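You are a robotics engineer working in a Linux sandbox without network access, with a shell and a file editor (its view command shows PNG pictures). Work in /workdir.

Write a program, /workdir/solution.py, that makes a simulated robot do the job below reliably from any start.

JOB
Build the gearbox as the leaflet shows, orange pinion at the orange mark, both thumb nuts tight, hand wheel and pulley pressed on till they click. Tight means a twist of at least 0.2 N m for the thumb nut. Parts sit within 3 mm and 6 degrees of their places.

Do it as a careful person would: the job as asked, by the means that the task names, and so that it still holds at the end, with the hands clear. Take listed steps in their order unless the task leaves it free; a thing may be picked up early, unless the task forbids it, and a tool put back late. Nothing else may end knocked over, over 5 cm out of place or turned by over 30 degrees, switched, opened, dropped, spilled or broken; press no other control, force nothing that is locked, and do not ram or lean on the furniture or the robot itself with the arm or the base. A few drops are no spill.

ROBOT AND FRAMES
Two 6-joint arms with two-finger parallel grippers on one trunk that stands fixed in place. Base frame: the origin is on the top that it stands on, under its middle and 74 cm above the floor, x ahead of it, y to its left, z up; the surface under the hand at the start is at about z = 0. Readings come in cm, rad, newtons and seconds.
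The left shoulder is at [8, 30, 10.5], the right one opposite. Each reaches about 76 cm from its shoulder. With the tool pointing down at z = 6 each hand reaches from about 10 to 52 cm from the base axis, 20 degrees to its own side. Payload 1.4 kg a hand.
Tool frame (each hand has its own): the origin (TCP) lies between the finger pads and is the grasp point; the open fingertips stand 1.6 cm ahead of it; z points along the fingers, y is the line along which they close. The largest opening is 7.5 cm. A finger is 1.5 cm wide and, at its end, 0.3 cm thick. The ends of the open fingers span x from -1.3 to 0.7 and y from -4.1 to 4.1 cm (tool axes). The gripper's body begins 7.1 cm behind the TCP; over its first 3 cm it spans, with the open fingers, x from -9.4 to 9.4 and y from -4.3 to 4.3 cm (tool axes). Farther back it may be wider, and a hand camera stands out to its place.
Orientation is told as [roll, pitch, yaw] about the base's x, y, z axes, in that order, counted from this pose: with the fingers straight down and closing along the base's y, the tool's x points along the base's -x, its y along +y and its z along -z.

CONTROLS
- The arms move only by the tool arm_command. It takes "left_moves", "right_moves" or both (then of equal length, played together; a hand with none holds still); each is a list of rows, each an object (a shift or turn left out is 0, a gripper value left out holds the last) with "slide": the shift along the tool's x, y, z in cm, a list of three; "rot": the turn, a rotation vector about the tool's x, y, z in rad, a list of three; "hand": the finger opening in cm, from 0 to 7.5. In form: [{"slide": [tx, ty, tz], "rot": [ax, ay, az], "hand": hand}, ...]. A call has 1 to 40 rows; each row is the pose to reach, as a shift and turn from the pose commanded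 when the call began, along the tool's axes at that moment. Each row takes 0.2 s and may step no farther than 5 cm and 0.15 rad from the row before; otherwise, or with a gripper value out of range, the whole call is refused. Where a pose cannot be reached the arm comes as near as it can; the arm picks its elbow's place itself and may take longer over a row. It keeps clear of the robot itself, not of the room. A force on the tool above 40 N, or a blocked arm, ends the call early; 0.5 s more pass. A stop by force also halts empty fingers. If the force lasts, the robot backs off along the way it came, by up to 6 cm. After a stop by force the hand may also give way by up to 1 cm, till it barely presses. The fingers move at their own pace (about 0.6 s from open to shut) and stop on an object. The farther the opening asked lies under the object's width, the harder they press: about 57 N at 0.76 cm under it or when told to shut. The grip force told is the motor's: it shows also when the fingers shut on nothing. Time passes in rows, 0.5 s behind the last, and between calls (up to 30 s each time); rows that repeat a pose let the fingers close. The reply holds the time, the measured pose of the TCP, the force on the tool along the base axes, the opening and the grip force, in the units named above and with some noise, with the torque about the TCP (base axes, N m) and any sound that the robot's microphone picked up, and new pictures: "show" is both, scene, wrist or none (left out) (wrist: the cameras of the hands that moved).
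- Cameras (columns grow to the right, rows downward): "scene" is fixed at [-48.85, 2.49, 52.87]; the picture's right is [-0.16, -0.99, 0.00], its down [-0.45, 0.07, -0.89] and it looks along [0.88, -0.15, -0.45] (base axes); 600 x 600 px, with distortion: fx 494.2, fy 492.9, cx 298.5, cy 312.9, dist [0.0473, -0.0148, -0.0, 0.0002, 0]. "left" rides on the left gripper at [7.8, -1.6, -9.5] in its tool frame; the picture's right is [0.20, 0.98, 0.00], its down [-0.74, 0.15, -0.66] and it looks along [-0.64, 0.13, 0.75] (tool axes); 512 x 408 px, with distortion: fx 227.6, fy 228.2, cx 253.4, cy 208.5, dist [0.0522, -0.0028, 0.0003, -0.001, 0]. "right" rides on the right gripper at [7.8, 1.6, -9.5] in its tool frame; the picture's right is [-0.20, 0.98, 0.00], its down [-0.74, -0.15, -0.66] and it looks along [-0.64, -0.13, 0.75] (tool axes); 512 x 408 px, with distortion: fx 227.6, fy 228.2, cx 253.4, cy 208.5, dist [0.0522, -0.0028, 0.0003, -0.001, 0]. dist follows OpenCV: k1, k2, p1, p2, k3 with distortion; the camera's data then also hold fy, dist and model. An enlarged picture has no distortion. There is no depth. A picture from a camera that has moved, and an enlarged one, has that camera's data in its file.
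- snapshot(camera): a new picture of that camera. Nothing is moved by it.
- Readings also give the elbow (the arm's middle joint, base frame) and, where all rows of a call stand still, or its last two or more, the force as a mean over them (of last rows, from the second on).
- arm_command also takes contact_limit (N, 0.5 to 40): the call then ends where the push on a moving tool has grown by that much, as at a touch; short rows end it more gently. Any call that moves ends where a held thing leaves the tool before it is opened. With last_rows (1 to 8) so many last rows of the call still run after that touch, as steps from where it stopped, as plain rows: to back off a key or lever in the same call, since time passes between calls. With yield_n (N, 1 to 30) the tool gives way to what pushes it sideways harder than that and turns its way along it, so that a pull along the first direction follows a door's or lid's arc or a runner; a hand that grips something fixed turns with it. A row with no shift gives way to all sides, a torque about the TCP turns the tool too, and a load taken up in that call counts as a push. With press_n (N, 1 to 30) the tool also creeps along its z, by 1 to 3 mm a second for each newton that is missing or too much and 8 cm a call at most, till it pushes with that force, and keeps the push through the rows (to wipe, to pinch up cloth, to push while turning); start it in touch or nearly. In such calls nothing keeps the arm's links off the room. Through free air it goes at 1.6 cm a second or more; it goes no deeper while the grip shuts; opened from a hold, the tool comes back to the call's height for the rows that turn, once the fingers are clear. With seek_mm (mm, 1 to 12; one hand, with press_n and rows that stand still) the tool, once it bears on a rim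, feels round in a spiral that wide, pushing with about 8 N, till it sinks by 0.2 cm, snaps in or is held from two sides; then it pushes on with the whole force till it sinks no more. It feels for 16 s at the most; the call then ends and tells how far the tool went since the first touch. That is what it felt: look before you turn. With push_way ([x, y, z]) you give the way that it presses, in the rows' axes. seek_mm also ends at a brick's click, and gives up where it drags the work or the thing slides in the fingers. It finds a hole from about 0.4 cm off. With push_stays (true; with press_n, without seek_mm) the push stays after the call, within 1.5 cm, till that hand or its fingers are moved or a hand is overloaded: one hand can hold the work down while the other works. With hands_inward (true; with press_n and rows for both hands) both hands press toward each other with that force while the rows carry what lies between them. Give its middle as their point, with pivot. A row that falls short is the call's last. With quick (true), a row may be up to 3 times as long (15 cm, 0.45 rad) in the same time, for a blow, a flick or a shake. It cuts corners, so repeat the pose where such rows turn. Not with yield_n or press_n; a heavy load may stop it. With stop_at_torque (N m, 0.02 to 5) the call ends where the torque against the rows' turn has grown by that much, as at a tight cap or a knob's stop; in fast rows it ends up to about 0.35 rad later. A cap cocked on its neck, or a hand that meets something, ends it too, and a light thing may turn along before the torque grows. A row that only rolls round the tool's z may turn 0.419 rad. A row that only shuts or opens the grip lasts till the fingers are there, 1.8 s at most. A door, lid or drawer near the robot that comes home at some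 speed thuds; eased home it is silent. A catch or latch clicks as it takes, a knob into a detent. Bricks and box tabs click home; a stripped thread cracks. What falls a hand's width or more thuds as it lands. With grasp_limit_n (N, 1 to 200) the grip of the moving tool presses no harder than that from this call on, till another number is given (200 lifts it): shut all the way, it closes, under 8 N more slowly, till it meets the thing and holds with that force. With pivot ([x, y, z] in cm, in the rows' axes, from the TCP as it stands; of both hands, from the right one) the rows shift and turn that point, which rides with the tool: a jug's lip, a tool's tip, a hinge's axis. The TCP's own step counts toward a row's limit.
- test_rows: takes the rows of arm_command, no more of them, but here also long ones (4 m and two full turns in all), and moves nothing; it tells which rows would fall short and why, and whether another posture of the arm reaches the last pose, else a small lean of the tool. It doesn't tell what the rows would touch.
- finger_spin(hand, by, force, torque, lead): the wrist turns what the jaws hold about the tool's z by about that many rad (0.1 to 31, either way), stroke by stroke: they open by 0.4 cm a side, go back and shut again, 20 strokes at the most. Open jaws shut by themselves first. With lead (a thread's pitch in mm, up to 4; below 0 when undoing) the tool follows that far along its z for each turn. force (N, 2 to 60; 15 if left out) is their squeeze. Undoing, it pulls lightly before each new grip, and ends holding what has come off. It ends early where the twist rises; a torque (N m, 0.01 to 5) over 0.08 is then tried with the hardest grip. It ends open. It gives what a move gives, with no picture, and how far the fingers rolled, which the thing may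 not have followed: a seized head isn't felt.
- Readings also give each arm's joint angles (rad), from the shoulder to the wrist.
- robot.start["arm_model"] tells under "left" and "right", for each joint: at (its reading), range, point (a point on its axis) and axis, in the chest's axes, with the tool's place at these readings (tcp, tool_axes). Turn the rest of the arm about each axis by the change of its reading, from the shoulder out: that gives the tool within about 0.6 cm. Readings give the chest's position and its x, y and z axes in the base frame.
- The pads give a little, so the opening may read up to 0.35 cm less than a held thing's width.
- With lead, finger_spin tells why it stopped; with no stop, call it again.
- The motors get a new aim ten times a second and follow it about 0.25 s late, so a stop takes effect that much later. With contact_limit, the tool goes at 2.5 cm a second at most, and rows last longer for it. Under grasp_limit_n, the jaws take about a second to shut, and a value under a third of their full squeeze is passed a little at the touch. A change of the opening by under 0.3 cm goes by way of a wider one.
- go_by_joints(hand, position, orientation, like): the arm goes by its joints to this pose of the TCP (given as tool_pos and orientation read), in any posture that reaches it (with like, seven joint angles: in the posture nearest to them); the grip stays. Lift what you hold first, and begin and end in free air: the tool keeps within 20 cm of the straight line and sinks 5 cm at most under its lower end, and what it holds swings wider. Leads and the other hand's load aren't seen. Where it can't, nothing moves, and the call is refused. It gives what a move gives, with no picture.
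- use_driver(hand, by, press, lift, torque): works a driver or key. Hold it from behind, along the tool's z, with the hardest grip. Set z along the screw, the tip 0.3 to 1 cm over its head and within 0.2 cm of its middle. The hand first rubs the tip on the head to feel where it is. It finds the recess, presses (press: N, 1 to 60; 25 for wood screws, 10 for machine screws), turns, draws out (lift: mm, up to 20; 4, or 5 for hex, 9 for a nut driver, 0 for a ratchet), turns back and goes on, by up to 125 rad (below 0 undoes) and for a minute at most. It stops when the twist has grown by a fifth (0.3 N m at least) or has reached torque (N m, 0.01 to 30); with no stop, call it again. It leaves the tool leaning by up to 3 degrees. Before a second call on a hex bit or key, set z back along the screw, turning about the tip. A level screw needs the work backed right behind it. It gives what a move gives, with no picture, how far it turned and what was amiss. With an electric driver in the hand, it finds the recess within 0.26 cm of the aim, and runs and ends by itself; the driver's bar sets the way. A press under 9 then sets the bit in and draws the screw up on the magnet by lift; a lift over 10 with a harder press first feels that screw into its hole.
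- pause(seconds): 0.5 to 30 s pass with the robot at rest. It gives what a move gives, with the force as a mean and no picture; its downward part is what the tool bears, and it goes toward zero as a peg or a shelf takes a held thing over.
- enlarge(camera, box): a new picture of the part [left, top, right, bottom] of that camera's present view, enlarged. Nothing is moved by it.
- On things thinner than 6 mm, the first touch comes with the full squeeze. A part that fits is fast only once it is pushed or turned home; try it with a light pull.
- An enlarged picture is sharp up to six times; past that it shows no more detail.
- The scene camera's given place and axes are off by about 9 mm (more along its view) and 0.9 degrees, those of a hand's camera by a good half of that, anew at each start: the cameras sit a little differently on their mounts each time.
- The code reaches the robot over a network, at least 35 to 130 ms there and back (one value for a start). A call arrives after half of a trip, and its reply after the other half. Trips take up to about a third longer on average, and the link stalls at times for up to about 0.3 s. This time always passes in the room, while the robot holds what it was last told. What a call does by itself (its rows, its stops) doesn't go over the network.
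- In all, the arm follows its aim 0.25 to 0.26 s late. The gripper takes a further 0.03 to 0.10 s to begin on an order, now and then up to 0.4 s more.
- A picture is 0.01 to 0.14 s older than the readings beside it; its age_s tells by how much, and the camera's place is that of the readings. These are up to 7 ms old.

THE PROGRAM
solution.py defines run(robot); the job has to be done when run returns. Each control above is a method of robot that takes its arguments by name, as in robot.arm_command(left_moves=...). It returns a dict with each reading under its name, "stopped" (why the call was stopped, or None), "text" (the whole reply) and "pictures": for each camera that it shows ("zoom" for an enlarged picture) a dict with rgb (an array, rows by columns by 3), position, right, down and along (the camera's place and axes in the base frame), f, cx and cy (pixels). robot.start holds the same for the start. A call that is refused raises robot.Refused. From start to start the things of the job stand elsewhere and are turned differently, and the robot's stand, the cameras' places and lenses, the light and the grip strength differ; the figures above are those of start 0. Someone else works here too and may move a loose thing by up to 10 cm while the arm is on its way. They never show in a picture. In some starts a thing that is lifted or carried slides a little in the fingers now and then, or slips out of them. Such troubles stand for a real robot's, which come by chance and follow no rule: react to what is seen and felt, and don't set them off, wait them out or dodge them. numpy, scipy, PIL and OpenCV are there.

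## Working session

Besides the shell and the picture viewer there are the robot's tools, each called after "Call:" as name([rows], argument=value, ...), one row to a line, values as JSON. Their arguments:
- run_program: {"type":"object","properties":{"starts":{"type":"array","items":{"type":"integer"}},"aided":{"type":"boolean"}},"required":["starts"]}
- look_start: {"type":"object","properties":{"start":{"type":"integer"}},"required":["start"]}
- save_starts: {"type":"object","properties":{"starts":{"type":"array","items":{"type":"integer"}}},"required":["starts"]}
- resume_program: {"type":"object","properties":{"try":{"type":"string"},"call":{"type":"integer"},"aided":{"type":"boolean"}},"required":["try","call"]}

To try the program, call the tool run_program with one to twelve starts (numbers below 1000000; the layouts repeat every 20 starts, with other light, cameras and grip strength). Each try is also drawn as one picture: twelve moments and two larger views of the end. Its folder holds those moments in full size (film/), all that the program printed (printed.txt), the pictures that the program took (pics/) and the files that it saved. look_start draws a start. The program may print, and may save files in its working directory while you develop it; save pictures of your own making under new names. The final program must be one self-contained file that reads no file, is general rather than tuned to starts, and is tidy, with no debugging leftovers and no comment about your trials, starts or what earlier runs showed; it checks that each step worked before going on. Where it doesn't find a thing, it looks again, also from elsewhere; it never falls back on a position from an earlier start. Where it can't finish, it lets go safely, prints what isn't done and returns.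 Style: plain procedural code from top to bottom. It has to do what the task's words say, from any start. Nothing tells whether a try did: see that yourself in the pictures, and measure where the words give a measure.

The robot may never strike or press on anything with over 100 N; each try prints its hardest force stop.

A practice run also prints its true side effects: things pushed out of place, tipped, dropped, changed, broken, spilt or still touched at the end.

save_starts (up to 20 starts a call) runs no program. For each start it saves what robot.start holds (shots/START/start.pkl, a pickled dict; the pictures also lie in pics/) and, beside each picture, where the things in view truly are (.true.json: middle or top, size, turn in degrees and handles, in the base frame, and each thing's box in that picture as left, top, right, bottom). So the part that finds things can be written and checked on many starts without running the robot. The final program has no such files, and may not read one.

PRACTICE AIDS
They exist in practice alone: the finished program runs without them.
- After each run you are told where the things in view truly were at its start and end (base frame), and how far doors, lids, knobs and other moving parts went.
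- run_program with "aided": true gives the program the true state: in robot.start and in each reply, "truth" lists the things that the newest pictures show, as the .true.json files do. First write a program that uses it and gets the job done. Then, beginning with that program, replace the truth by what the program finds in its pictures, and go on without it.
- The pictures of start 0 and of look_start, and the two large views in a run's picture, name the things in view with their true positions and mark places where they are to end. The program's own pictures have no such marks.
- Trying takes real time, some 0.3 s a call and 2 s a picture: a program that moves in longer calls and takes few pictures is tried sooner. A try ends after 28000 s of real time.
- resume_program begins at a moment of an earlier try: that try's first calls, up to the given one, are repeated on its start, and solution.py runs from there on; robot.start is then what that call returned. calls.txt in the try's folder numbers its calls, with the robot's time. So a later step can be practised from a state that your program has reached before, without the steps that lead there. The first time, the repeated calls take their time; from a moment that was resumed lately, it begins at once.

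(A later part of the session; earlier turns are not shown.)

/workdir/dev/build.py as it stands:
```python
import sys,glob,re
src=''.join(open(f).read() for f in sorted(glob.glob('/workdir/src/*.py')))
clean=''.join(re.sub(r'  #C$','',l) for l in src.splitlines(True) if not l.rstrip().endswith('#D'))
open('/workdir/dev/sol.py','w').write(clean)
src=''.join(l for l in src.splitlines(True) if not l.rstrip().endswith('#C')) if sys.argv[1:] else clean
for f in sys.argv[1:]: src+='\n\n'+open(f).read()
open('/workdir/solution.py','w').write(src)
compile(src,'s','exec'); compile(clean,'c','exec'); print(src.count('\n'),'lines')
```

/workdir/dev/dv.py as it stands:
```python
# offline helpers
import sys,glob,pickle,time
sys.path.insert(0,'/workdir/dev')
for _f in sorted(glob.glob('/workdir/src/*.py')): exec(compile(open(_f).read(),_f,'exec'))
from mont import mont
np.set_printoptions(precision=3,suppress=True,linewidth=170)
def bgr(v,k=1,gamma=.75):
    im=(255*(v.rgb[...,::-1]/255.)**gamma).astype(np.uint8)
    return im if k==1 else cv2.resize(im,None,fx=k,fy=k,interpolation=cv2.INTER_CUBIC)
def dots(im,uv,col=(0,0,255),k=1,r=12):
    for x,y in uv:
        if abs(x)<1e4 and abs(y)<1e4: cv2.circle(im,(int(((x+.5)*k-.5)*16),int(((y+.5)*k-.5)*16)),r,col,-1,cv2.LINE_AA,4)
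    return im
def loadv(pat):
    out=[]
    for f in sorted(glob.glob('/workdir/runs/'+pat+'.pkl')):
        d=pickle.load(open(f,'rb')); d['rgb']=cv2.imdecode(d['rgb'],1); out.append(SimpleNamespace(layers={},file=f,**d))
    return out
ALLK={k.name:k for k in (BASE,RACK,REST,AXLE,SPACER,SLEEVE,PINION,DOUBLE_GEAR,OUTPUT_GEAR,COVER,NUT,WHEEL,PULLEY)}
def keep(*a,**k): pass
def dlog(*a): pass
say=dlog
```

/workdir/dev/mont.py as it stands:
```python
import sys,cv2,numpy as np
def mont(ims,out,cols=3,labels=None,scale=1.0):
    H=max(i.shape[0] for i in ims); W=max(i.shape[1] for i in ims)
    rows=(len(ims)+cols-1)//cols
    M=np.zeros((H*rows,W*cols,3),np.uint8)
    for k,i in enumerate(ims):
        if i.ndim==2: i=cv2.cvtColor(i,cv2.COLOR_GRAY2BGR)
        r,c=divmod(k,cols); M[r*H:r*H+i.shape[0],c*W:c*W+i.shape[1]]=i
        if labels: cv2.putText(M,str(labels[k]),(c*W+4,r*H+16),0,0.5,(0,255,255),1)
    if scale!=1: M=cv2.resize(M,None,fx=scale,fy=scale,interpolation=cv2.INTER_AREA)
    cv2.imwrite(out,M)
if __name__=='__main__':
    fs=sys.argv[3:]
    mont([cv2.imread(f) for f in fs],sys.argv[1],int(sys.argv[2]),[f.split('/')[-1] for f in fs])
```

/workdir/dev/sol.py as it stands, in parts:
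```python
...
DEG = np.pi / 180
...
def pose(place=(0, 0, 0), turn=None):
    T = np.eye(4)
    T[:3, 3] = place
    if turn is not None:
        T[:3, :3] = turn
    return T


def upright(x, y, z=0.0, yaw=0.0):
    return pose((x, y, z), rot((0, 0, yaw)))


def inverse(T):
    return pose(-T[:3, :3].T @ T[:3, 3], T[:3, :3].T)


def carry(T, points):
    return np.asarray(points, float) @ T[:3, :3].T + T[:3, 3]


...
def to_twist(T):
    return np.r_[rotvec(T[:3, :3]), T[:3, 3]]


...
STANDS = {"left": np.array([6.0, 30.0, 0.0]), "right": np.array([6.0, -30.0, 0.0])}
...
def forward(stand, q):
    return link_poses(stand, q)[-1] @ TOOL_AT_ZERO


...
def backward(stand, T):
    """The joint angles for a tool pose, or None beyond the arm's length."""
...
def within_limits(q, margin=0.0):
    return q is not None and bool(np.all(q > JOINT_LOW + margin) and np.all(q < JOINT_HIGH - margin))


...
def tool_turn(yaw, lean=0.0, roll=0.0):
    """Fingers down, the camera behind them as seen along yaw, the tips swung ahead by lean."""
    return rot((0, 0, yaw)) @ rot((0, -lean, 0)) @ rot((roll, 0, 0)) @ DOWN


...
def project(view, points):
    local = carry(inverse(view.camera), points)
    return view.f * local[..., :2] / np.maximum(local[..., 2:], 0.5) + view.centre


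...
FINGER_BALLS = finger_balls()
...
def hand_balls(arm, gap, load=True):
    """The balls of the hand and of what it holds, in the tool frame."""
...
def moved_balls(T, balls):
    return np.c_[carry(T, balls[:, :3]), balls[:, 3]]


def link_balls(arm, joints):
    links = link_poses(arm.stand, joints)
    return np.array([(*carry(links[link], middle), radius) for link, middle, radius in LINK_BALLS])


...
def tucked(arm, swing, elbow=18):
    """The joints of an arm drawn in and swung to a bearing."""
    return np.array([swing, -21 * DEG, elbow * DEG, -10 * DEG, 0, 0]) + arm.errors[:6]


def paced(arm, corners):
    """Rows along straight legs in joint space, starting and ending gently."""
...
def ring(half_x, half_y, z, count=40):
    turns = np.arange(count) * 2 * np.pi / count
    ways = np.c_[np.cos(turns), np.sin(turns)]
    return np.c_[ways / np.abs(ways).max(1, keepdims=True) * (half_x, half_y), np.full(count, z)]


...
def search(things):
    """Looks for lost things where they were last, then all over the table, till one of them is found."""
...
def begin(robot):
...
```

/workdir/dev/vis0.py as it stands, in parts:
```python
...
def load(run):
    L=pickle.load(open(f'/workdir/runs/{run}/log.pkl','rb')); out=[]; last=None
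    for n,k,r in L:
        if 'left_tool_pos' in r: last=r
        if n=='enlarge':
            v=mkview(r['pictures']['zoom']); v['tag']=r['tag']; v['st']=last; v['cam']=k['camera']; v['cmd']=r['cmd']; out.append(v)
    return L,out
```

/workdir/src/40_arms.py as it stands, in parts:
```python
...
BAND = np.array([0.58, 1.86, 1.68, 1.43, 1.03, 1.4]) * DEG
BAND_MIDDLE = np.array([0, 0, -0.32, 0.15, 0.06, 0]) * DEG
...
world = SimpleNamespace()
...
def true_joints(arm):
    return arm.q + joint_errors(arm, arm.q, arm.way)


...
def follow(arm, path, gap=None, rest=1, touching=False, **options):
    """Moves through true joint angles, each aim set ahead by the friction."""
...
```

View /workdir/runs/024_start68/film.png

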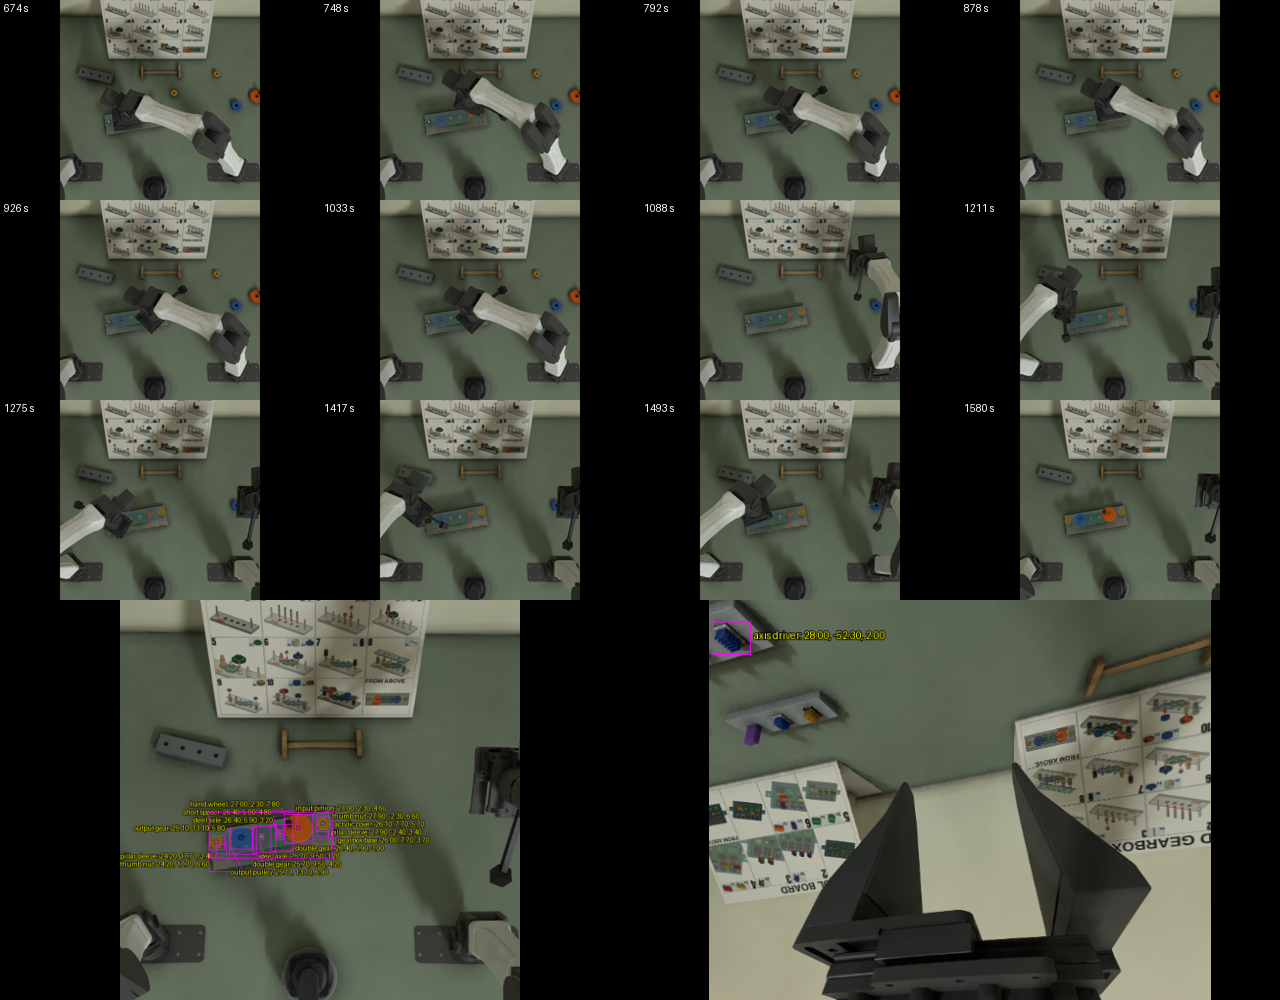

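```bash
cd /workdir/dev; cat > t_b1.py <<'E'
from dv import *
import sys
for run in sys.argv[1:]:
  D=np.loadtxt('/workdir/runs/%s/moves.txt'%run)
  for side in (0,1):
    d=D[(D[:,1]==side)&(D[:,2]==0)]
    q0,w0,a0,q1,w1,a1=[d[:,3+6*k:9+6*k] for k in range(6)]
    res=(a1-q1-BAND_MIDDLE-w1*BAND/2)/DEG
    print(run,'left' if side else 'right',len(d))
    for j in range(6):
        moved=(q1[:,j]-q0[:,j])*w1[:,j]>0.3*DEG
        synced=np.abs(a0[:,j]-q0[:,j]-BAND_MIDDLE[j]-w0[:,j]*BAND[j]/2)<1e-3
        rev=moved&synced&(w0[:,j]*w1[:,j]<0); same=moved&synced&(w0[:,j]*w1[:,j]>0)
        f=lambda m:(m.sum(),np.median((res*w1)[m,j]) if m.any() else 0,1.48*np.median(np.abs((res*w1)[m,j]-np.median((res*w1)[m,j]))) if m.any() else 0)
        print('  j%d band %.2f  rev n%d %.2f +-%.2f   same n%d %.2f +-%.2f'%(j,BAND[j]/DEG,*f(rev),*f(same)))
E
python3 t_b1.py 024_start68
```

```text
024_start68 right 97
  j0 band 0.58  rev n23 -0.15 +-0.17   same n12 -0.03 +-0.18
  j1 band 1.86  rev n11 0.03 +-0.52   same n19 -0.14 +-0.26
  j2 band 1.68  rev n15 -0.28 +-0.19   same n44 -0.14 +-0.38
  j3 band 1.43  rev n14 -0.12 +-0.24   same n36 -0.17 +-0.29
  j4 band 1.03  rev n8 0.08 +-0.18   same n8 -0.22 +-0.13
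  j5 band 1.40  rev n13 -0.09 +-0.19   same n19 -0.21 +-0.12
024_start68 left 43
  j0 band 0.58  rev n2 0.01 +-0.22   same n11 -0.01 +-0.11
  j1 band 1.86  rev n16 -0.65 +-0.16   same n9 -0.01 +-0.16
  j2 band 1.68  rev n4 -0.24 +-0.37   same n14 -0.12 +-0.23
  j3 band 1.43  rev n20 -0.27 +-0.23   same n5 -0.10 +-0.10
  j4 band 1.03  rev n11 -0.08 +-0.09   same n0 0.00 +-0.00
  j5 band 1.40  rev n6 -0.07 +-0.33   same n9 0.01 +-0.18
```

```bash
cd /workdir/dev; ls; python3 - <<'E'
import pickle,numpy as np
L=pickle.load(open('lay.pkl','rb')); print(type(L), len(L)); k=list(L)[0] if isinstance(L,dict) else 0; print(str(L[k])[:900])
E
ls ../runs/022_start65/film | head -3; grep -h "robot's body" ../runs/02*/dlog.txt | cut -c1-200 | head
```

```text
aided.py
build.py
dv.py
e1.py
e2.py
e3.py
e4.py
ed.py
exp.py
g1.py
g2.pkl
g2.py
g3.pkl
g3.py
g4.pkl
g4.py
g5.py
g6.py
g7.py
hook.py
k1.py
kin.py
kin0.py
lay.pkl
lib0.py
mont.py
resume.txt
s0.py
sol.py
st.py
t1.py
t2.py
t3.py
t4.py
t5.py
t6.py
t7.py
t8.py
t_b1.py
t_n1.py
t_n2.py
t_n3.py
t_n4.py
vis0.py
x1.py
x2.py
x3.py
x4.py
<class 'dict'> 20
{('gearbox base', 31, -16): {'name': 'gearbox base', 'centre': [30.8, -15.9, 3.7], 'size': [24.4, 8.0, 7.4], 'yaw': -45.0, 'tilt': 0, 'foot_top_z': [0.0, 7.4]}, ('steel axle', 18, 17): {'name': 'steel axle', 'centre': [17.5, 16.7, 3.2], 'size': [0.8, 0.8, 5.6], 'yaw': -45.0, 'tilt': 0, 'foot_top_z': [0.4, 6.0]}, ('steel axle', 20, 14): {'name': 'steel axle', 'centre': [20.1, 14.2, 3.2], 'size': [0.8, 0.8, 5.6], 'yaw': -45.0, 'tilt': 0, 'foot_top_z': [0.4, 6.0]}, ('steel axle', 23, 12): {'name': 'steel axle', 'centre': [22.7, 11.6, 3.2], 'size': [0.8, 0.8, 5.6], 'yaw': -45.0, 'tilt': 0, 'foot_top_z': [0.4, 6.0]}, ('steel axle', 25, 9): {'name': 'steel axle', 'centre': [25.2, 9.1, 3.2], 'size':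 [0.8, 0.8, 5.6], 'yaw': -45.0, 'tilt': 0, 'foot_top_z': [0.4, 6.0]}, ('short spacer', 19, -27): {'name': 'short spacer', 'centre': [18.7, -26.8, 0.6], 'size': [1.6, 1.6, 1.2], 'yaw': -4.0, 'tilt': 0
00_0s.png
01_28s.png
02_60s.png
[154 281s]    !! ["right hand out of reach, approached as far as the arm can: row 11 (row 11: the arm would meet the robot's body; short by 1.0 cm and 0.017 rad)"] ['stopped', 'text', 'time', 'picture
[157 284s]    !! ["right hand out of reach, approached as far as the arm can: row 1 (row 1: the arm would meet the robot's body; short by 1.1 cm and 0.052 rad)"] ['stopped', 'text', 'time', 'pictures'
[159 284s]    !! ["right hand out of reach, approached as far as the arm can: row 1 (row 1: the arm would meet the robot's body; short by 1.9 cm and 0.052 rad)"] ['stopped', 'text', 'time', 'pictures'
[160 286s]    !! ["right hand out of reach, approached as far as the arm can: row 2 (row 2: the arm would meet the robot's body; short by 0.5 cm and 0.0 rad)"] ['stopped', 'text', 'time', 'pictures']
[209 380s]    !! ["left hand out of reach, approached as far as the arm can: row 11 (row 11: the arm would meet the robot's body; short by 0.6 cm and 0.07 rad)"] ['stopped', 'text', 'time', 'pictures'
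[370 667s]    !! ["left hand out of reach, approached as far as the arm can: row 20 (row 20: the arm would meet the robot's body; short by 1.2 cm and 0.0 rad)"] ['stopped', 'text', 'time', 'pictures']
[239 435s]    !! ["right hand out of reach, approached as far as the arm can: row 3 (row 3: the arm would meet the robot's body; short by 1.0 cm and 0.035 rad)"] ['stopped', 'text', 'time', 'pictures'
[241 436s]    !! ["right hand out of reach, approached as far as the arm can: row 1 (row 1: the arm would meet the robot's body; short by 3.0 cm and 0.035 rad)"] ['stopped', 'text', 'time', 'pictures'
[242 437s]    !! ["right hand out of reach, approached as far as the arm can: row 2 (row 2: the arm would meet the robot's body; short by 0.5 cm and 0.0 rad)"] ['stopped', 'text', 'time', 'pictures']
[37 54s]    !! ["left hand out of reach, approached as far as the arm can: row 7 (row 7: the arm would meet the robot's body; short by 0.7 cm and 0.052 rad)"] ['stopped', 'text', 'time', 'pictures']
```

```bash
cd /workdir/dev; cat > t_l1.py <<'E'
import pickle,numpy as np
import matplotlib; matplotlib.use('Agg')
E
python3 -c "import matplotlib" 2>&1; cat > t_l1.py <<'E'
from dv import *
L=pickle.load(open('lay.pkl','rb'))
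names=set(t['name'] for l in L.values() for t in l.values()); print(names)
ims=[];lab=[]
K=2.6
for n in sorted(L):
    im=np.full((200,400,3),60,np.uint8)
    P=lambda x,y:(int(200-y*K),int(185-x*K))
    cv2.circle(im,P(0,0),int(4*K),(0,0,0),-1)
    for s in (30,-30): cv2.rectangle(im,P(2.4,s+10),P(9.6,s-10),(0,0,0),-1)
    for t in L[n].values():
        x,y,z=t['centre']; sx,sy,sz=t['size']; T=upright(x,y,0,t['yaw']*DEG)
        col={'short spacer':(255,255,255),'pillar sleeve':(10,10,10),'input pinion':(0,128,255),'hand wheel':(0,128,255),'double gear':(0,200,0),'output gear':(255,80,0),'output pulley':(255,80,0),'thumb nut':(0,200,220),'gearbox base':(180,180,180),'acrylic cover':(160,160,60),'steel axle':(200,200,200)}.get(t['name'],(200,0,200))
        pts=carry(T,[(a*sx/2,b*sy/2,0) for a,b in((1,1),(1,-1),(-1,-1),(-1,1))])
        cv2.fillConvexPoly(im,np.int32([P(*p[:2]) for p in pts]),col)
        if t['name']=='short spacer':
            d=min(np.hypot(x,y)-0,np.hypot(x-6,abs(y)-30))
            if d<14 : print(n,'spacer',x,y,'pole %.1f stand %.1f'%(np.hypot(x,y),np.hypot(x-6,abs(y)-30)))
    ims.append(im);lab.append(str(n))
mont(ims,'/tmp/a.png',4,lab,1)
E
python3 t_l1.py
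```

```text
Traceback (most recent call last):
  File "<string>", line 1, in <module>
    import matplotlib
ModuleNotFoundError: No module named 'matplotlib'
{'double gear', 'short spacer', 'pillar sleeve', 'output gear', 'steel axle', 'thumb nut', 'input pinion', 'hand wheel', 'gearbox base', 'acrylic cover'}
0 spacer 10.0 -5.2 pole 11.3 stand 25.1
3 spacer 18.7 -26.8 pole 32.7 stand 13.1
3 spacer 9.5 -0.2 pole 9.5 stand 30.0
3 spacer 5.5 10.7 pole 12.0 stand 19.3
5 spacer 12.2 24.0 pole 26.9 stand 8.6
7 spacer 10.8 -4.4 pole 11.7 stand 26.0
10 spacer 11.6 21.9 pole 24.8 stand 9.8
11 spacer 18.8 29.0 pole 34.6 stand 12.8
12 spacer 3.3 -12.3 pole 12.7 stand 17.9
15 spacer 10.9 6.3 pole 12.6 stand 24.2
16 spacer 10.6 3.6 pole 11.2 stand 26.8
```

View /tmp/a.png

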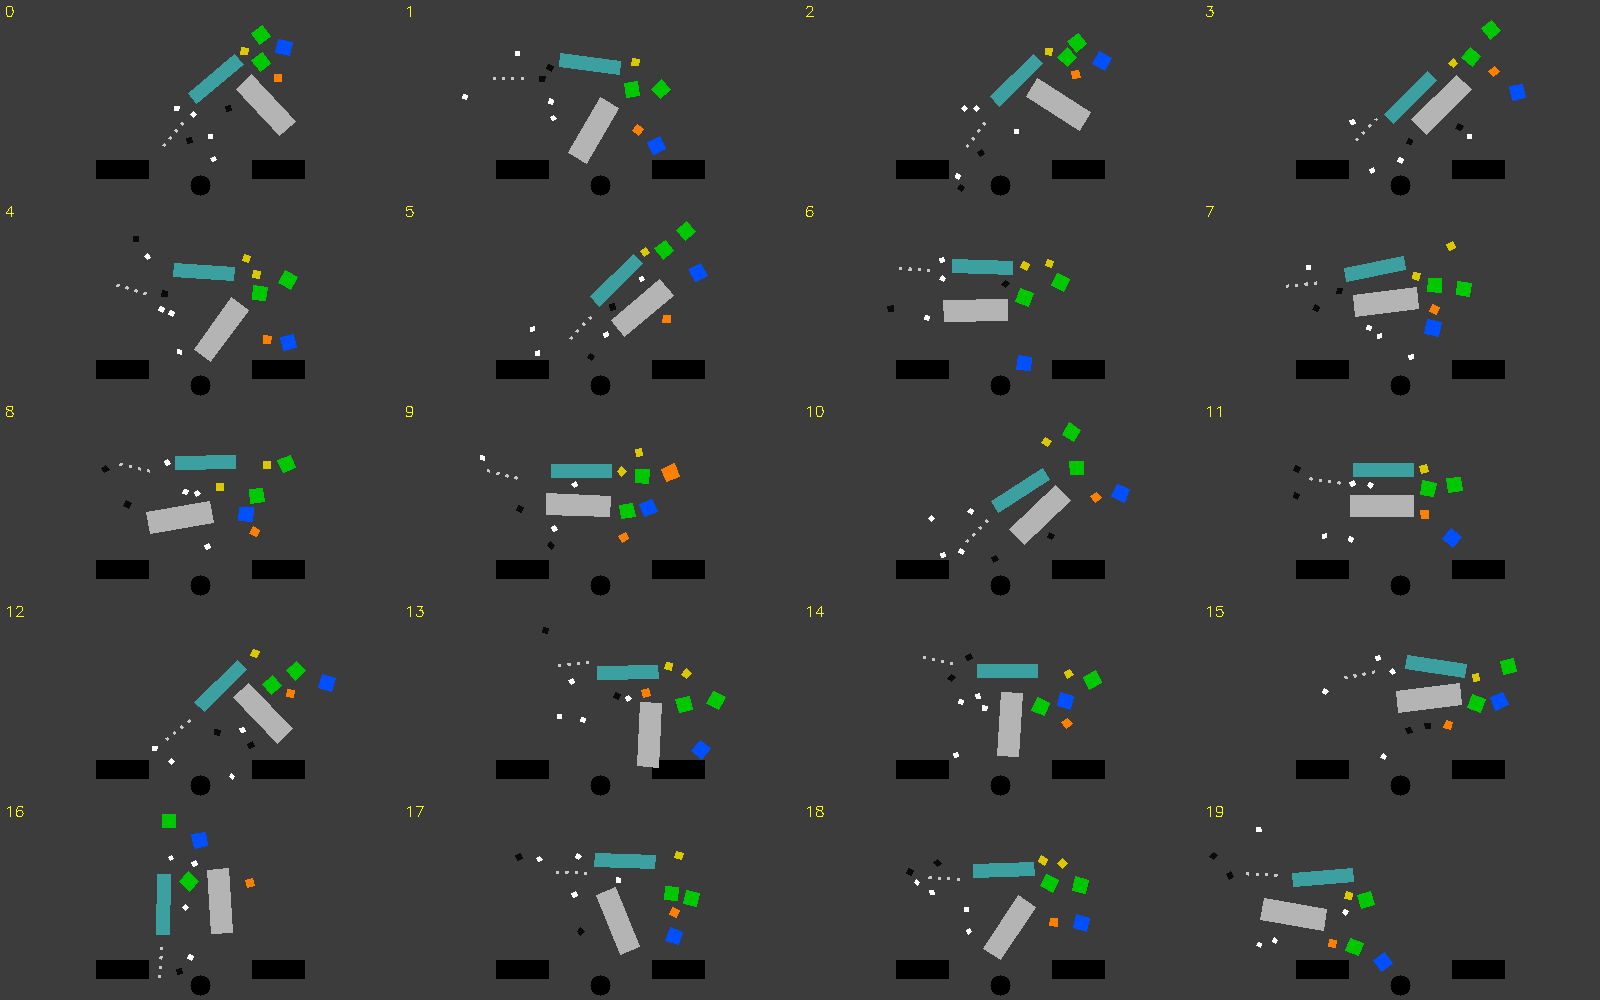

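```bash
cd /workdir/dev; ls ../runs/022_start64 | grep -v state; cat > t_l2.py <<'E'
from dv import *
ims=[];lab=[]
for s in (65,64):
    vs=loadv('022_start%d/v/*wide*'%s)
    for tgt in ((6,30,5),(0,0,3)):
        c=[]
        for v in vs:
            p=project(v,np.array(tgt,float)); d=carry(inverse(v.camera),tgt)[2]
            if d>8 and 60<p[0]<450 and 30<p[1]<260: c.append((d,v))
        for d,v in sorted(c,key=lambda e:e[0])[:2]:
            im=bgr(v,1,.55)
            a=np.linspace(0,6.28,40)
            for (x,y,r,z) in ((6,30,6.5,0),(6,30,6.5,17),(0,0,5,0),(0,0,5,10)): dots(im,project(v,np.c_[x+r*np.cos(a),y+r*np.sin(a),z+0*a]))
            dots(im,project(v,ring(3.6,10,2.2,80)+(6,30,0)),(0,255,0))
            ims.append(im); lab.append(v.file[-28:]+v.arm.side)
mont(ims,'/tmp/a.png',4,lab,1)
E
python3 t_l2.py; grep -v "stops so" ../runs/022_start64/dlog.txt | grep -B6 -A12 "not where\|missed" | cut -c1-170
```

```text
calls.txt
dlog.txt
film
film.png
maps.pkl
pics
printed.txt
solution.py
v
[180 322s]   base found 0.78/112 moved mm [-1.38  1.16 -0.99] turned -0.05
[180 322s]   seated spacer on axle 3 found 0.95/74 off mm [ 0.18 -0.04 -0.33]
[180 322s] == lower spacer on axle 4 cpu 31
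[180 322s] pick spacer right cost 1.3 lean 6 [12.68  7.81  0.  ]
[184 339s]   stand spacer found 0.00/62 match 0.00 moved mm [-2.75 14.3  -0.07] z -0.01
[186 340s]   stand spacer found 0.00/41 match 0.00 moved mm [23.94  5.35  0.19] z 0.02
[186 340s] ! lower spacer on axle 4: the spacer is not where it was
[187 343s] pick spacer left cost 1.3 lean 0 [27.54 10.94  0.  ]
[190 355s]   stand spacer found 0.97/86 match 0.87 moved mm [-0.58  1.37  0.15] z 0.01
[193 358s]   stand spacer found 0.90/86 match 0.82 moved mm [ 0.25 -0.42  0.32] z 0.05
[195 361s]   at grip, off mm [-0.69  1.04  0.47] F [-0.9, -0.6, 2.6]
[196 363s]   shut: gap 1.48 grip N 59.9
[199 368s]   held spacer found 0.78/37 wide 0.78 moved mm [-0.54  0.03 -0.02] wide [-0.85  0.09  0.18] [ 0.03 -1.91] gap 1.48
[199 368s]   base found 0.93/210 moved mm [ 1.93 -0.61  0.92] turned 0.30
[199 368s]   axle found 0.74/91 tip off mm [-0.55 -0.07 -0.06]
[202 371s]   held spacer found 0.86/37 wide 0.89 moved mm [-0.51  0.05 -0.07] wide [-0.55  0.06 -0.4 ] [ 0.03 -3.36] gap 1.48
[202 371s]   base found 0.87/145 moved mm [-0.93 -0.53  0.05] turned -0.25
[202 371s]   axle found 0.93/45 tip off mm [ 0.24 -0.38  0.04]
[202 371s]   hover miss mm [-1.51  0.43  7.4 ] tilt [-0.44  0.25]
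--
[239 435s]    !! ["right hand out of reach, approached as far as the arm can: row 3 (row 3: the arm would meet the robot's body; short by 1.0 cm and 0.035 rad)"] ['stoppe
[240 435s]   stand pinion found 0.47/172 match 0.81 moved mm [ 0.71 -0.1  -0.07] z 0.04
[241 436s]    !! ["right hand out of reach, approached as far as the arm can: row 1 (row 1: the arm would meet the robot's body; short by 3.0 cm and 0.035 rad)"] ['stoppe
[242 437s]    !! ["right hand out of reach, approached as far as the arm can: row 2 (row 2: the arm would meet the robot's body; short by 0.5 cm and 0.0 rad)"] ['stopped'
[242 437s]   at grip, off mm [-2.01  1.77 39.12] F [1.4, -1.6, 2.2]
[243 438s]   shut: gap 1.05 grip N 59.7
[243 438s] ! pinion: the fingers missed the pinion
[250 454s]    pinion 0.68 [array([ 17.53, -26.13])] 2
[250 454s]    output gear 0.54 [array([ 16.4 , -34.05])] 2
[250 454s] pick pinion right cost 0.5 lean 0 [ 17.53 -26.13   0.  ]
[252 457s]   stand pinion found 0.56/171 match 0.87 moved mm [ 0.11  2.13 -0.06] z -0.01
[256 466s]   stand pinion found 0.40/166 match 0.80 moved mm [ 1.03 -0.72  0.23] z 0.02
[258 470s]   at grip, off mm [0.03 0.48 0.49] F [1.4, -2.1, 1.7]
[259 471s]   shut: gap 1.67 grip N 59.6
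[262 475s]   held pinion found 0.84/114 wide 0.84 moved mm [ 0.09 -0.2  -0.1 ] wide [ 0.25 -0.16 -0.4 ] [ 0.07 -0.22] gap 1.67
[262 475s]   base found 0.99/173 moved mm [ 1.78  0.13 -0.1 ] turned -0.05
[262 475s]   axle found 0.78/64 tip off mm [ 1.08 -1.47  0.12]
[265 479s]   held pinion found 0.85/111 wide 0.84 moved mm [ 0.04 -0.16 -0.11] wide [ 0.15 -0.13 -0.3 ] [ 0.13 -0.17] gap 1.67
[265 479s]   base found 0.97/157 moved mm [1.01 0.22 0.53] turned -0.04
```

View /tmp/a.png

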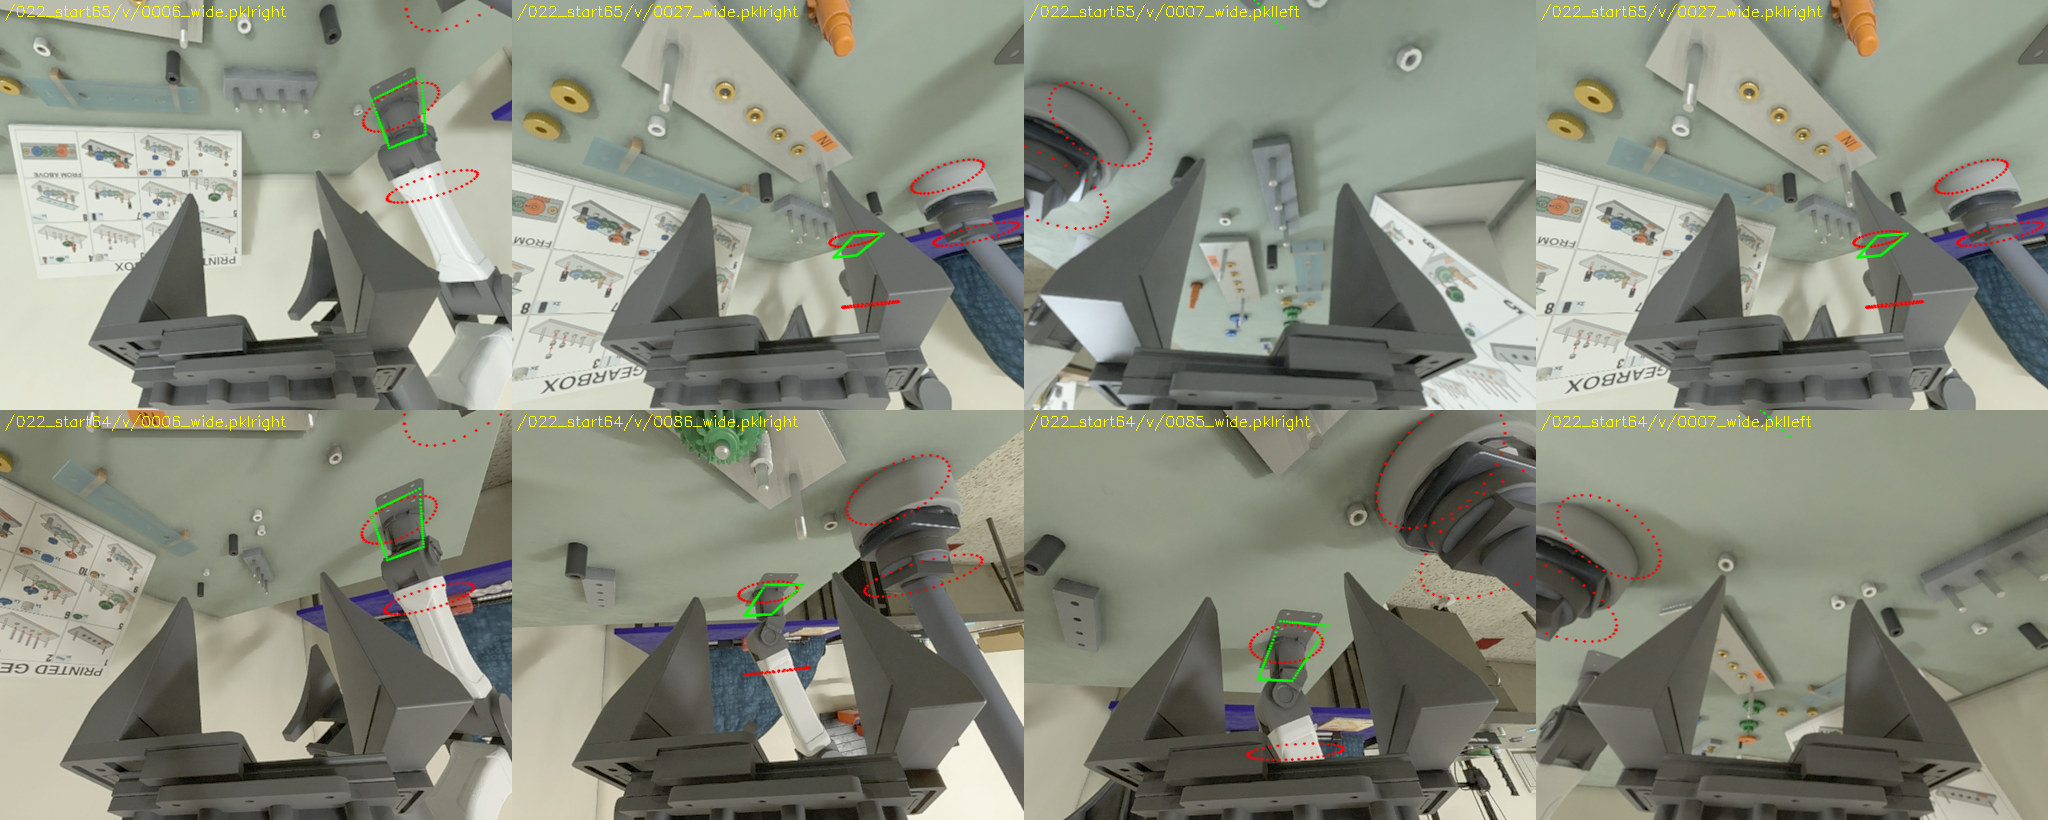

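```bash
cd /workdir; cat > dev/exp.py <<'E'
def run(robot):
    begin(robot); rb=robot
    left,right=world.arms; rng=np.random.default_rng(0); out=[]
    follow(left,paced(left,[true_joints(left),tucked(left,60*DEG)]))
    def test(arm,T,via=None):
        rows=[]
        for P in ([via] if via is not None else [])+[T]:
            tw=to_twist(inverse(forward(arm.nominal,arm.aim))@P); rows.append({'slide':tw[3:].tolist(),'rot':tw[:3].tolist(),'hand':3.0})
        return rb.test_rows(**{arm.side+'_moves':rows})
    n=0
    while n<700:
        c=[(0,0),(6,30),(6,-30)][n%3]; r=rng.uniform(5,15); a=rng.uniform(-2.2,2.2)
        p=(c[0]+r*np.cos(a),c[1]+r*np.sin(a),rng.choice([1.5,1.5,4,7]))
        T=pose(p,tool_turn(rng.uniform(-np.pi,np.pi),rng.uniform(-20,45)*DEG))
        q=backward(right.nominal,T)
        if not within_limits(q,0.05): continue
        balls=moved_balls(T,hand_balls(right,3.0))
        d=(np.hypot(balls[:,0]-c[0],balls[:,1]-c[1])-balls[:,3]).min()
        if not 0<d<9: continue
        try: rep=test(right,T)
        except rb.Refused as e: print('refused',e); n+=1; continue
        n+=1; out.append((T,q,d,c,rep['text']))
        if n<9: print(c,round(d,1),rep['text'][:600],list(rep))
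    pickle.dump((left.q,out),open('tests.pkl','wb'))
E
python3 dev/build.py dev/hook.py dev/exp.py
```

```text
2147 lines
```

Call:
run_program(starts=[4])

```text
start 4: the program ran to its end; ended at 50 s after 701 calls; force stops 0; side effects: none; picture: runs/025_start4/film.png
truly, at the start (base frame, cm): gearbox base middle [21.3, -8.1, 3.7], turned 144.0 degrees; steel axle middle [38.3, 31.5, 3.2], turned -106.0 degrees; steel axle middle [37.2, 28.1, 3.2], turned -106.0 degrees; steel axle middle [36.2, 24.6, 3.2], turned -106.0 degrees; steel axle middle [35.2, 21.2, 3.2], turned -106.0 degrees; short spacer middle [12.7, 7.9, 0.6], turned 86.0 degrees; short spacer middle [49.4, 20.2, 0.6], turned -144.0 degrees; short spacer middle [27.5, 11.0, 0.6], turned 60.0 degrees; pillar sleeve middle [56.1, 24.7, 2.0], turned 87.0 degrees; pillar sleeve middle [35.1, 13.6, 2.0], turned -4.0 degrees; input pinion middle [17.4, -25.9, 2.8], turned 86.0 degrees; double gear middle [35.3, -23.0, 1.2], turned -95.0 degrees; double gear middle [40.3, -33.8, 1.2], turned -30.0 degrees; output gear middle [16.4, -34.0, 1.6], turned 105.0 degrees; acrylic cover middle [43.5, -1.4, 1.9], turned -94.0 degrees; thumb nut middle [42.5, -21.8, 0.7], turned -100.0 degrees
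truly, at the end (base frame, cm): gearbox base middle [21.3, -8.1, 3.7], turned 144.0 degrees; steel axle middle [38.3, 31.5, 3.2], turned -106.0 degrees; steel axle middle [37.2, 28.1, 3.2], turned -106.0 degrees; steel axle middle [36.2, 24.6, 3.2], turned -106.0 degrees; steel axle middle [35.2, 21.2, 3.2], turned -106.0 degrees; short spacer middle [12.7, 7.9, 0.6], turned 86.0 degrees; short spacer middle [49.4, 20.2, 0.6], turned -144.0 degrees; pillar sleeve middle [56.1, 24.7, 2.0], turned 87.0 degrees; pillar sleeve middle [35.1, 13.6, 2.0], turned -4.0 degrees; input pinion middle [17.4, -25.9, 2.8], turned 86.0 degrees; double gear middle [35.3, -23.0, 1.2], turned -95.0 degrees; double gear middle [40.3, -33.8, 1.2], turned -30.0 degrees; output gear middle [16.4, -34.0, 1.6], turned 105.0 degrees; acrylic cover middle [43.5, -1.4, 1.9], turned -94.0 degrees; thumb nut middle [42.5, -21.8, 0.7], turned -100.0 degrees; thumb nut middle [48.6, -17.9, 0.7], turned -108.0 degrees
(0, 0) 8.0 every row is in reach ['stopped', 'text', 'every row is in reach', 'pictures']
(6, 30) 2.9 right hand would fall short: row 1 (row 1: the arm would meet the other arm; short by 2.5 cm and 0.087 rad; no clear posture reaches the last pose from here) ['stopped', 'text', 'right hand would fall short', 'pictures']
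(6, -30) 3.6 right hand would fall short: row 1 (row 1: the arm would meet the robot's body; short by 0.5 cm and 0.017 rad; no clear posture reaches the last pose from here; it does with the tool turned by [-0.244, -0.105, -0.017] rad about the base axes) ['stopped', 'text', 'right hand would fall short', 'pictures']
(0, 0) 2.0 right hand would fall short: row 1 (row 1: the arm would meet the robot's body; short by 8.8 cm and 0.035 rad; no clear posture reaches the last pose from here) ['stopped', 'text', 'right hand would fall short', 'pictures']
(6, 30) 3.3 right hand would fall short: row 1 (row 1: the arm would meet the robot's body; short by 16.5 cm and 0.279 rad; no clear posture reaches the last pose from here) ['stopped', 'text', 'right hand would fall short', 'pictures']
(6, -30) 8.3 every row is in reach ['stopped', 'text', 'every row is in reach', 'pictures']
(0, 0) 5.7 right hand would fall short: row 1 (row 1: the arm would meet the robot's body; short by 11.8 cm and 0.087 rad; another posture of the arm reaches the last pose) ['stopped', 'text', 'right hand would fall short', 'pictures']
(6, 30) 5.6 right hand would fall short: row 1 (row 1: the arm would meet the robot's body; short by 1.3 cm and 0.035 rad; no clear posture reaches the last pose from here) ['stopped', 'text', 'right hand would fall short', 'pictures']
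```

```bash
cd /workdir/dev; cat > t_c1.py <<'E'
from dv import *
import re
ql,out=pickle.load(open('../runs/025_start4/tests.pkl','rb'))
rows=[]
for T,q,d,c,t in out:
    ok='every row' in t or 'another posture' in t
    m=re.search(r'short by ([\d.]+) cm',t); short=float(m.group(1)) if m else 0
    rows.append((T,q,d,c,ok,short,'other arm' in t,'no clear' in t))
for c in [(0,0),(6,30),(6,-30)]:
    print(c)
    for lo in np.arange(0,9,0.75):
        r=[x for x in rows if x[3]==c and lo<=x[2]<lo+.75]
        print('  d %.2f n %d ok %d'%(lo,len(r),sum(x[4] for x in r)), sorted(round(x[5],1) for x in r if not x[4])[:14])
pickle.dump(rows,open('/tmp/rows.pkl','wb'))
E
python3 t_c1.py
```

```text
(0, 0)
  d 0.00 n 28 ok 3 [2.7, 2.7, 2.9, 3.2, 4.2, 4.8, 5.1, 5.4, 5.8, 6.5, 6.5, 6.9, 7.0, 7.3]
  d 0.75 n 17 ok 1 [3.8, 5.5, 6.1, 6.6, 7.5, 10.9, 11.5, 16.8, 21.0, 21.3, 22.2, 25.0, 28.7, 30.4]
  d 1.50 n 25 ok 5 [0.5, 1.1, 2.5, 2.5, 2.6, 2.7, 3.5, 3.8, 4.0, 5.2, 8.3, 8.8, 9.4, 9.5]
  d 2.25 n 30 ok 11 [0.5, 1.4, 1.5, 1.6, 1.6, 2.4, 2.4, 2.8, 3.2, 5.0, 5.3, 6.8, 6.9, 14.1]
  d 3.00 n 30 ok 15 [0.4, 1.0, 1.0, 2.7, 3.8, 4.2, 7.5, 13.0, 17.7, 18.5, 19.8, 22.5, 23.6, 25.0]
  d 3.75 n 20 ok 13 [0.9, 2.9, 5.8, 10.4, 13.2, 22.5, 22.9]
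  d 4.50 n 18 ok 14 [18.0, 33.0, 33.0, 33.8]
  d 5.25 n 16 ok 16 []
  d 6.00 n 13 ok 9 [0.5, 0.7, 17.7, 33.3]
  d 6.75 n 13 ok 11 [0.6, 33.2]
  d 7.50 n 14 ok 10 [1.5, 2.4, 10.9, 21.5]
  d 8.25 n 10 ok 8 [33.5, 34.8]
(6, 30)
  d 0.00 n 12 ok 0 [4.5, 5.7, 6.1, 6.2, 6.3, 7.1, 8.0, 8.0, 8.0, 8.7, 8.9, 10.9]
  d 0.75 n 13 ok 0 [3.7, 4.5, 5.2, 5.4, 5.7, 5.9, 6.9, 7.0, 8.7, 9.7, 9.7, 10.0, 12.4]
  d 1.50 n 23 ok 0 [3.2, 3.4, 3.6, 3.6, 3.7, 4.2, 4.5, 4.7, 5.0, 5.0, 5.3, 5.5, 5.6, 5.8]
  d 2.25 n 20 ok 0 [2.5, 2.9, 2.9, 4.5, 4.6, 4.7, 4.9, 5.0, 5.5, 5.8, 6.0, 6.6, 7.0, 7.3]
  d 3.00 n 17 ok 0 [1.1, 1.8, 3.1, 3.8, 3.8, 5.0, 5.1, 5.5, 5.6, 5.7, 6.5, 6.6, 7.9, 16.5]
  d 3.75 n 21 ok 1 [1.1, 1.3, 1.9, 2.8, 3.3, 3.5, 3.5, 3.8, 4.0, 4.7, 5.0, 5.4, 5.4, 6.6]
  d 4.50 n 19 ok 5 [0.7, 2.0, 2.5, 2.7, 3.3, 3.4, 3.6, 3.9, 4.0, 4.1, 4.2, 6.5, 10.0, 16.4]
  d 5.25 n 22 ok 3 [0.4, 0.5, 0.6, 1.3, 1.4, 1.5, 1.9, 2.2, 2.7, 3.2, 3.8, 4.1, 5.6, 5.6]
  d 6.00 n 24 ok 8 [0.3, 2.0, 2.5, 2.5, 3.6, 3.8, 3.9, 4.1, 4.3, 5.2, 8.0, 8.2, 11.0, 13.4]
  d 6.75 n 27 ok 12 [0.4, 0.9, 1.2, 1.3, 2.4, 4.1, 4.5, 6.8, 10.3, 13.6, 28.9, 29.1, 30.1, 34.2]
  d 7.50 n 23 ok 8 [1.1, 1.1, 1.5, 2.0, 3.0, 3.1, 3.8, 4.1, 4.4, 5.8, 8.3, 12.7, 16.7, 19.3]
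  d 8.25 n 12 ok 4 [0.4, 0.8, 1.1, 1.9, 4.4, 30.5, 33.6, 34.5]
(6, -30)
  d 0.00 n 18 ok 0 [4.0, 6.0, 6.3, 6.9, 7.0, 8.2, 9.3, 9.5, 10.3, 11.4, 11.6, 12.6, 12.8, 12.9]
  d 0.75 n 23 ok 0 [1.8, 3.9, 4.4, 5.8, 6.2, 7.1, 7.1, 7.5, 7.7, 7.8, 8.0, 8.0, 8.6, 9.4]
  d 1.50 n 30 ok 0 [1.1, 3.3, 3.8, 3.9, 3.9, 4.0, 4.0, 4.2, 4.6, 5.0, 5.0, 5.4, 5.7, 5.7]
  d 2.25 n 21 ok 0 [1.7, 1.8, 4.1, 4.7, 4.7, 5.6, 5.9, 6.6, 6.8, 7.2, 9.2, 9.6, 9.8, 10.7]
  d 3.00 n 16 ok 0 [0.5, 2.5, 3.0, 3.1, 3.1, 3.2, 3.4, 3.4, 3.5, 4.3, 6.8, 8.1, 11.9, 12.8]
  d 3.75 n 20 ok 3 [2.5, 3.0, 3.6, 4.0, 4.1, 4.1, 5.0, 5.1, 6.3, 8.2, 9.1, 9.2, 9.5, 12.7]
  d 4.50 n 22 ok 3 [0.4, 1.4, 1.9, 2.0, 2.6, 4.2, 7.3, 8.4, 9.9, 9.9, 11.3, 13.6, 14.0, 14.1]
  d 5.25 n 29 ok 7 [0.5, 0.7, 1.5, 1.6, 2.0, 2.3, 2.3, 2.5, 3.0, 4.2, 5.7, 7.7, 8.4, 8.6]
  d 6.00 n 16 ok 5 [0.6, 1.3, 1.5, 3.8, 3.9, 6.6, 8.7, 12.6, 13.3, 14.2, 15.8]
  d 6.75 n 15 ok 10 [4.1, 5.7, 11.4, 13.1, 16.5]
  d 7.50 n 11 ok 5 [1.2, 1.9, 2.4, 7.1, 14.3, 20.7]
  d 8.25 n 12 ok 7 [1.0, 1.2, 3.3, 7.1, 14.6]
```

```bash
cd /workdir/dev; cat > t_c2.py <<'E'
from dv import *
rows=pickle.load(open('/tmp/rows.pkl','rb'))
arm=SimpleNamespace(mount=pose((7.8,1.6,-9.5)),held=None,stand=pose(STANDS['right']))
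H=hand_balls(arm,3.0); nf=2*len(FINGER_BALLS)
groups={'fing':np.arange(nf),'rail':nf+np.arange(81),'motor':[nf+81],'wrist':[nf+82],'brk':[nf+83],'cam':[nf+84]}
im=np.full((3*260,len(groups)*260+260,3),255,np.uint8)
for ci,c in enumerate([(0,0),(6,30),(6,-30)]):
    for T,q,d,cc,ok,short,oth,nc in rows:
        if cc!=c or (not ok and short>3): continue
        B=np.vstack([moved_balls(T,H),link_balls(arm,q)[8:]])
        for gi,(g,idx) in enumerate({**groups,'link':np.arange(len(H),len(B))}.items()):
            b=B[idx]; dd=np.hypot(b[:,0]-c[0],b[:,1]-c[1])-b[:,3]; k=dd.argmin()
            cv2.circle(im,(int(gi*260+20+dd[k]*20),int(ci*260+250-b[k,2]*8)),2,(0,160,0) if ok else (0,0,255),-1) if dd[k]<11.5 else None
    for gi,g in enumerate(list(groups)+['link']):
        for x in range(0,12,2): cv2.line(im,(gi*260+20+x*20,ci*260+10),(gi*260+20+x*20,ci*260+250),(200,200,200))
        for z in range(0,31,5): cv2.line(im,(gi*260+20,ci*260+250-z*8),(gi*260+240,ci*260+250-z*8),(220,220,220))
        cv2.putText(im,g+str(c),(gi*260+25,ci*260+22),0,.5,(0,0,0))
cv2.imwrite('/tmp/a.png',im)
E
python3 t_c2.py
```

```text
(no output)
```

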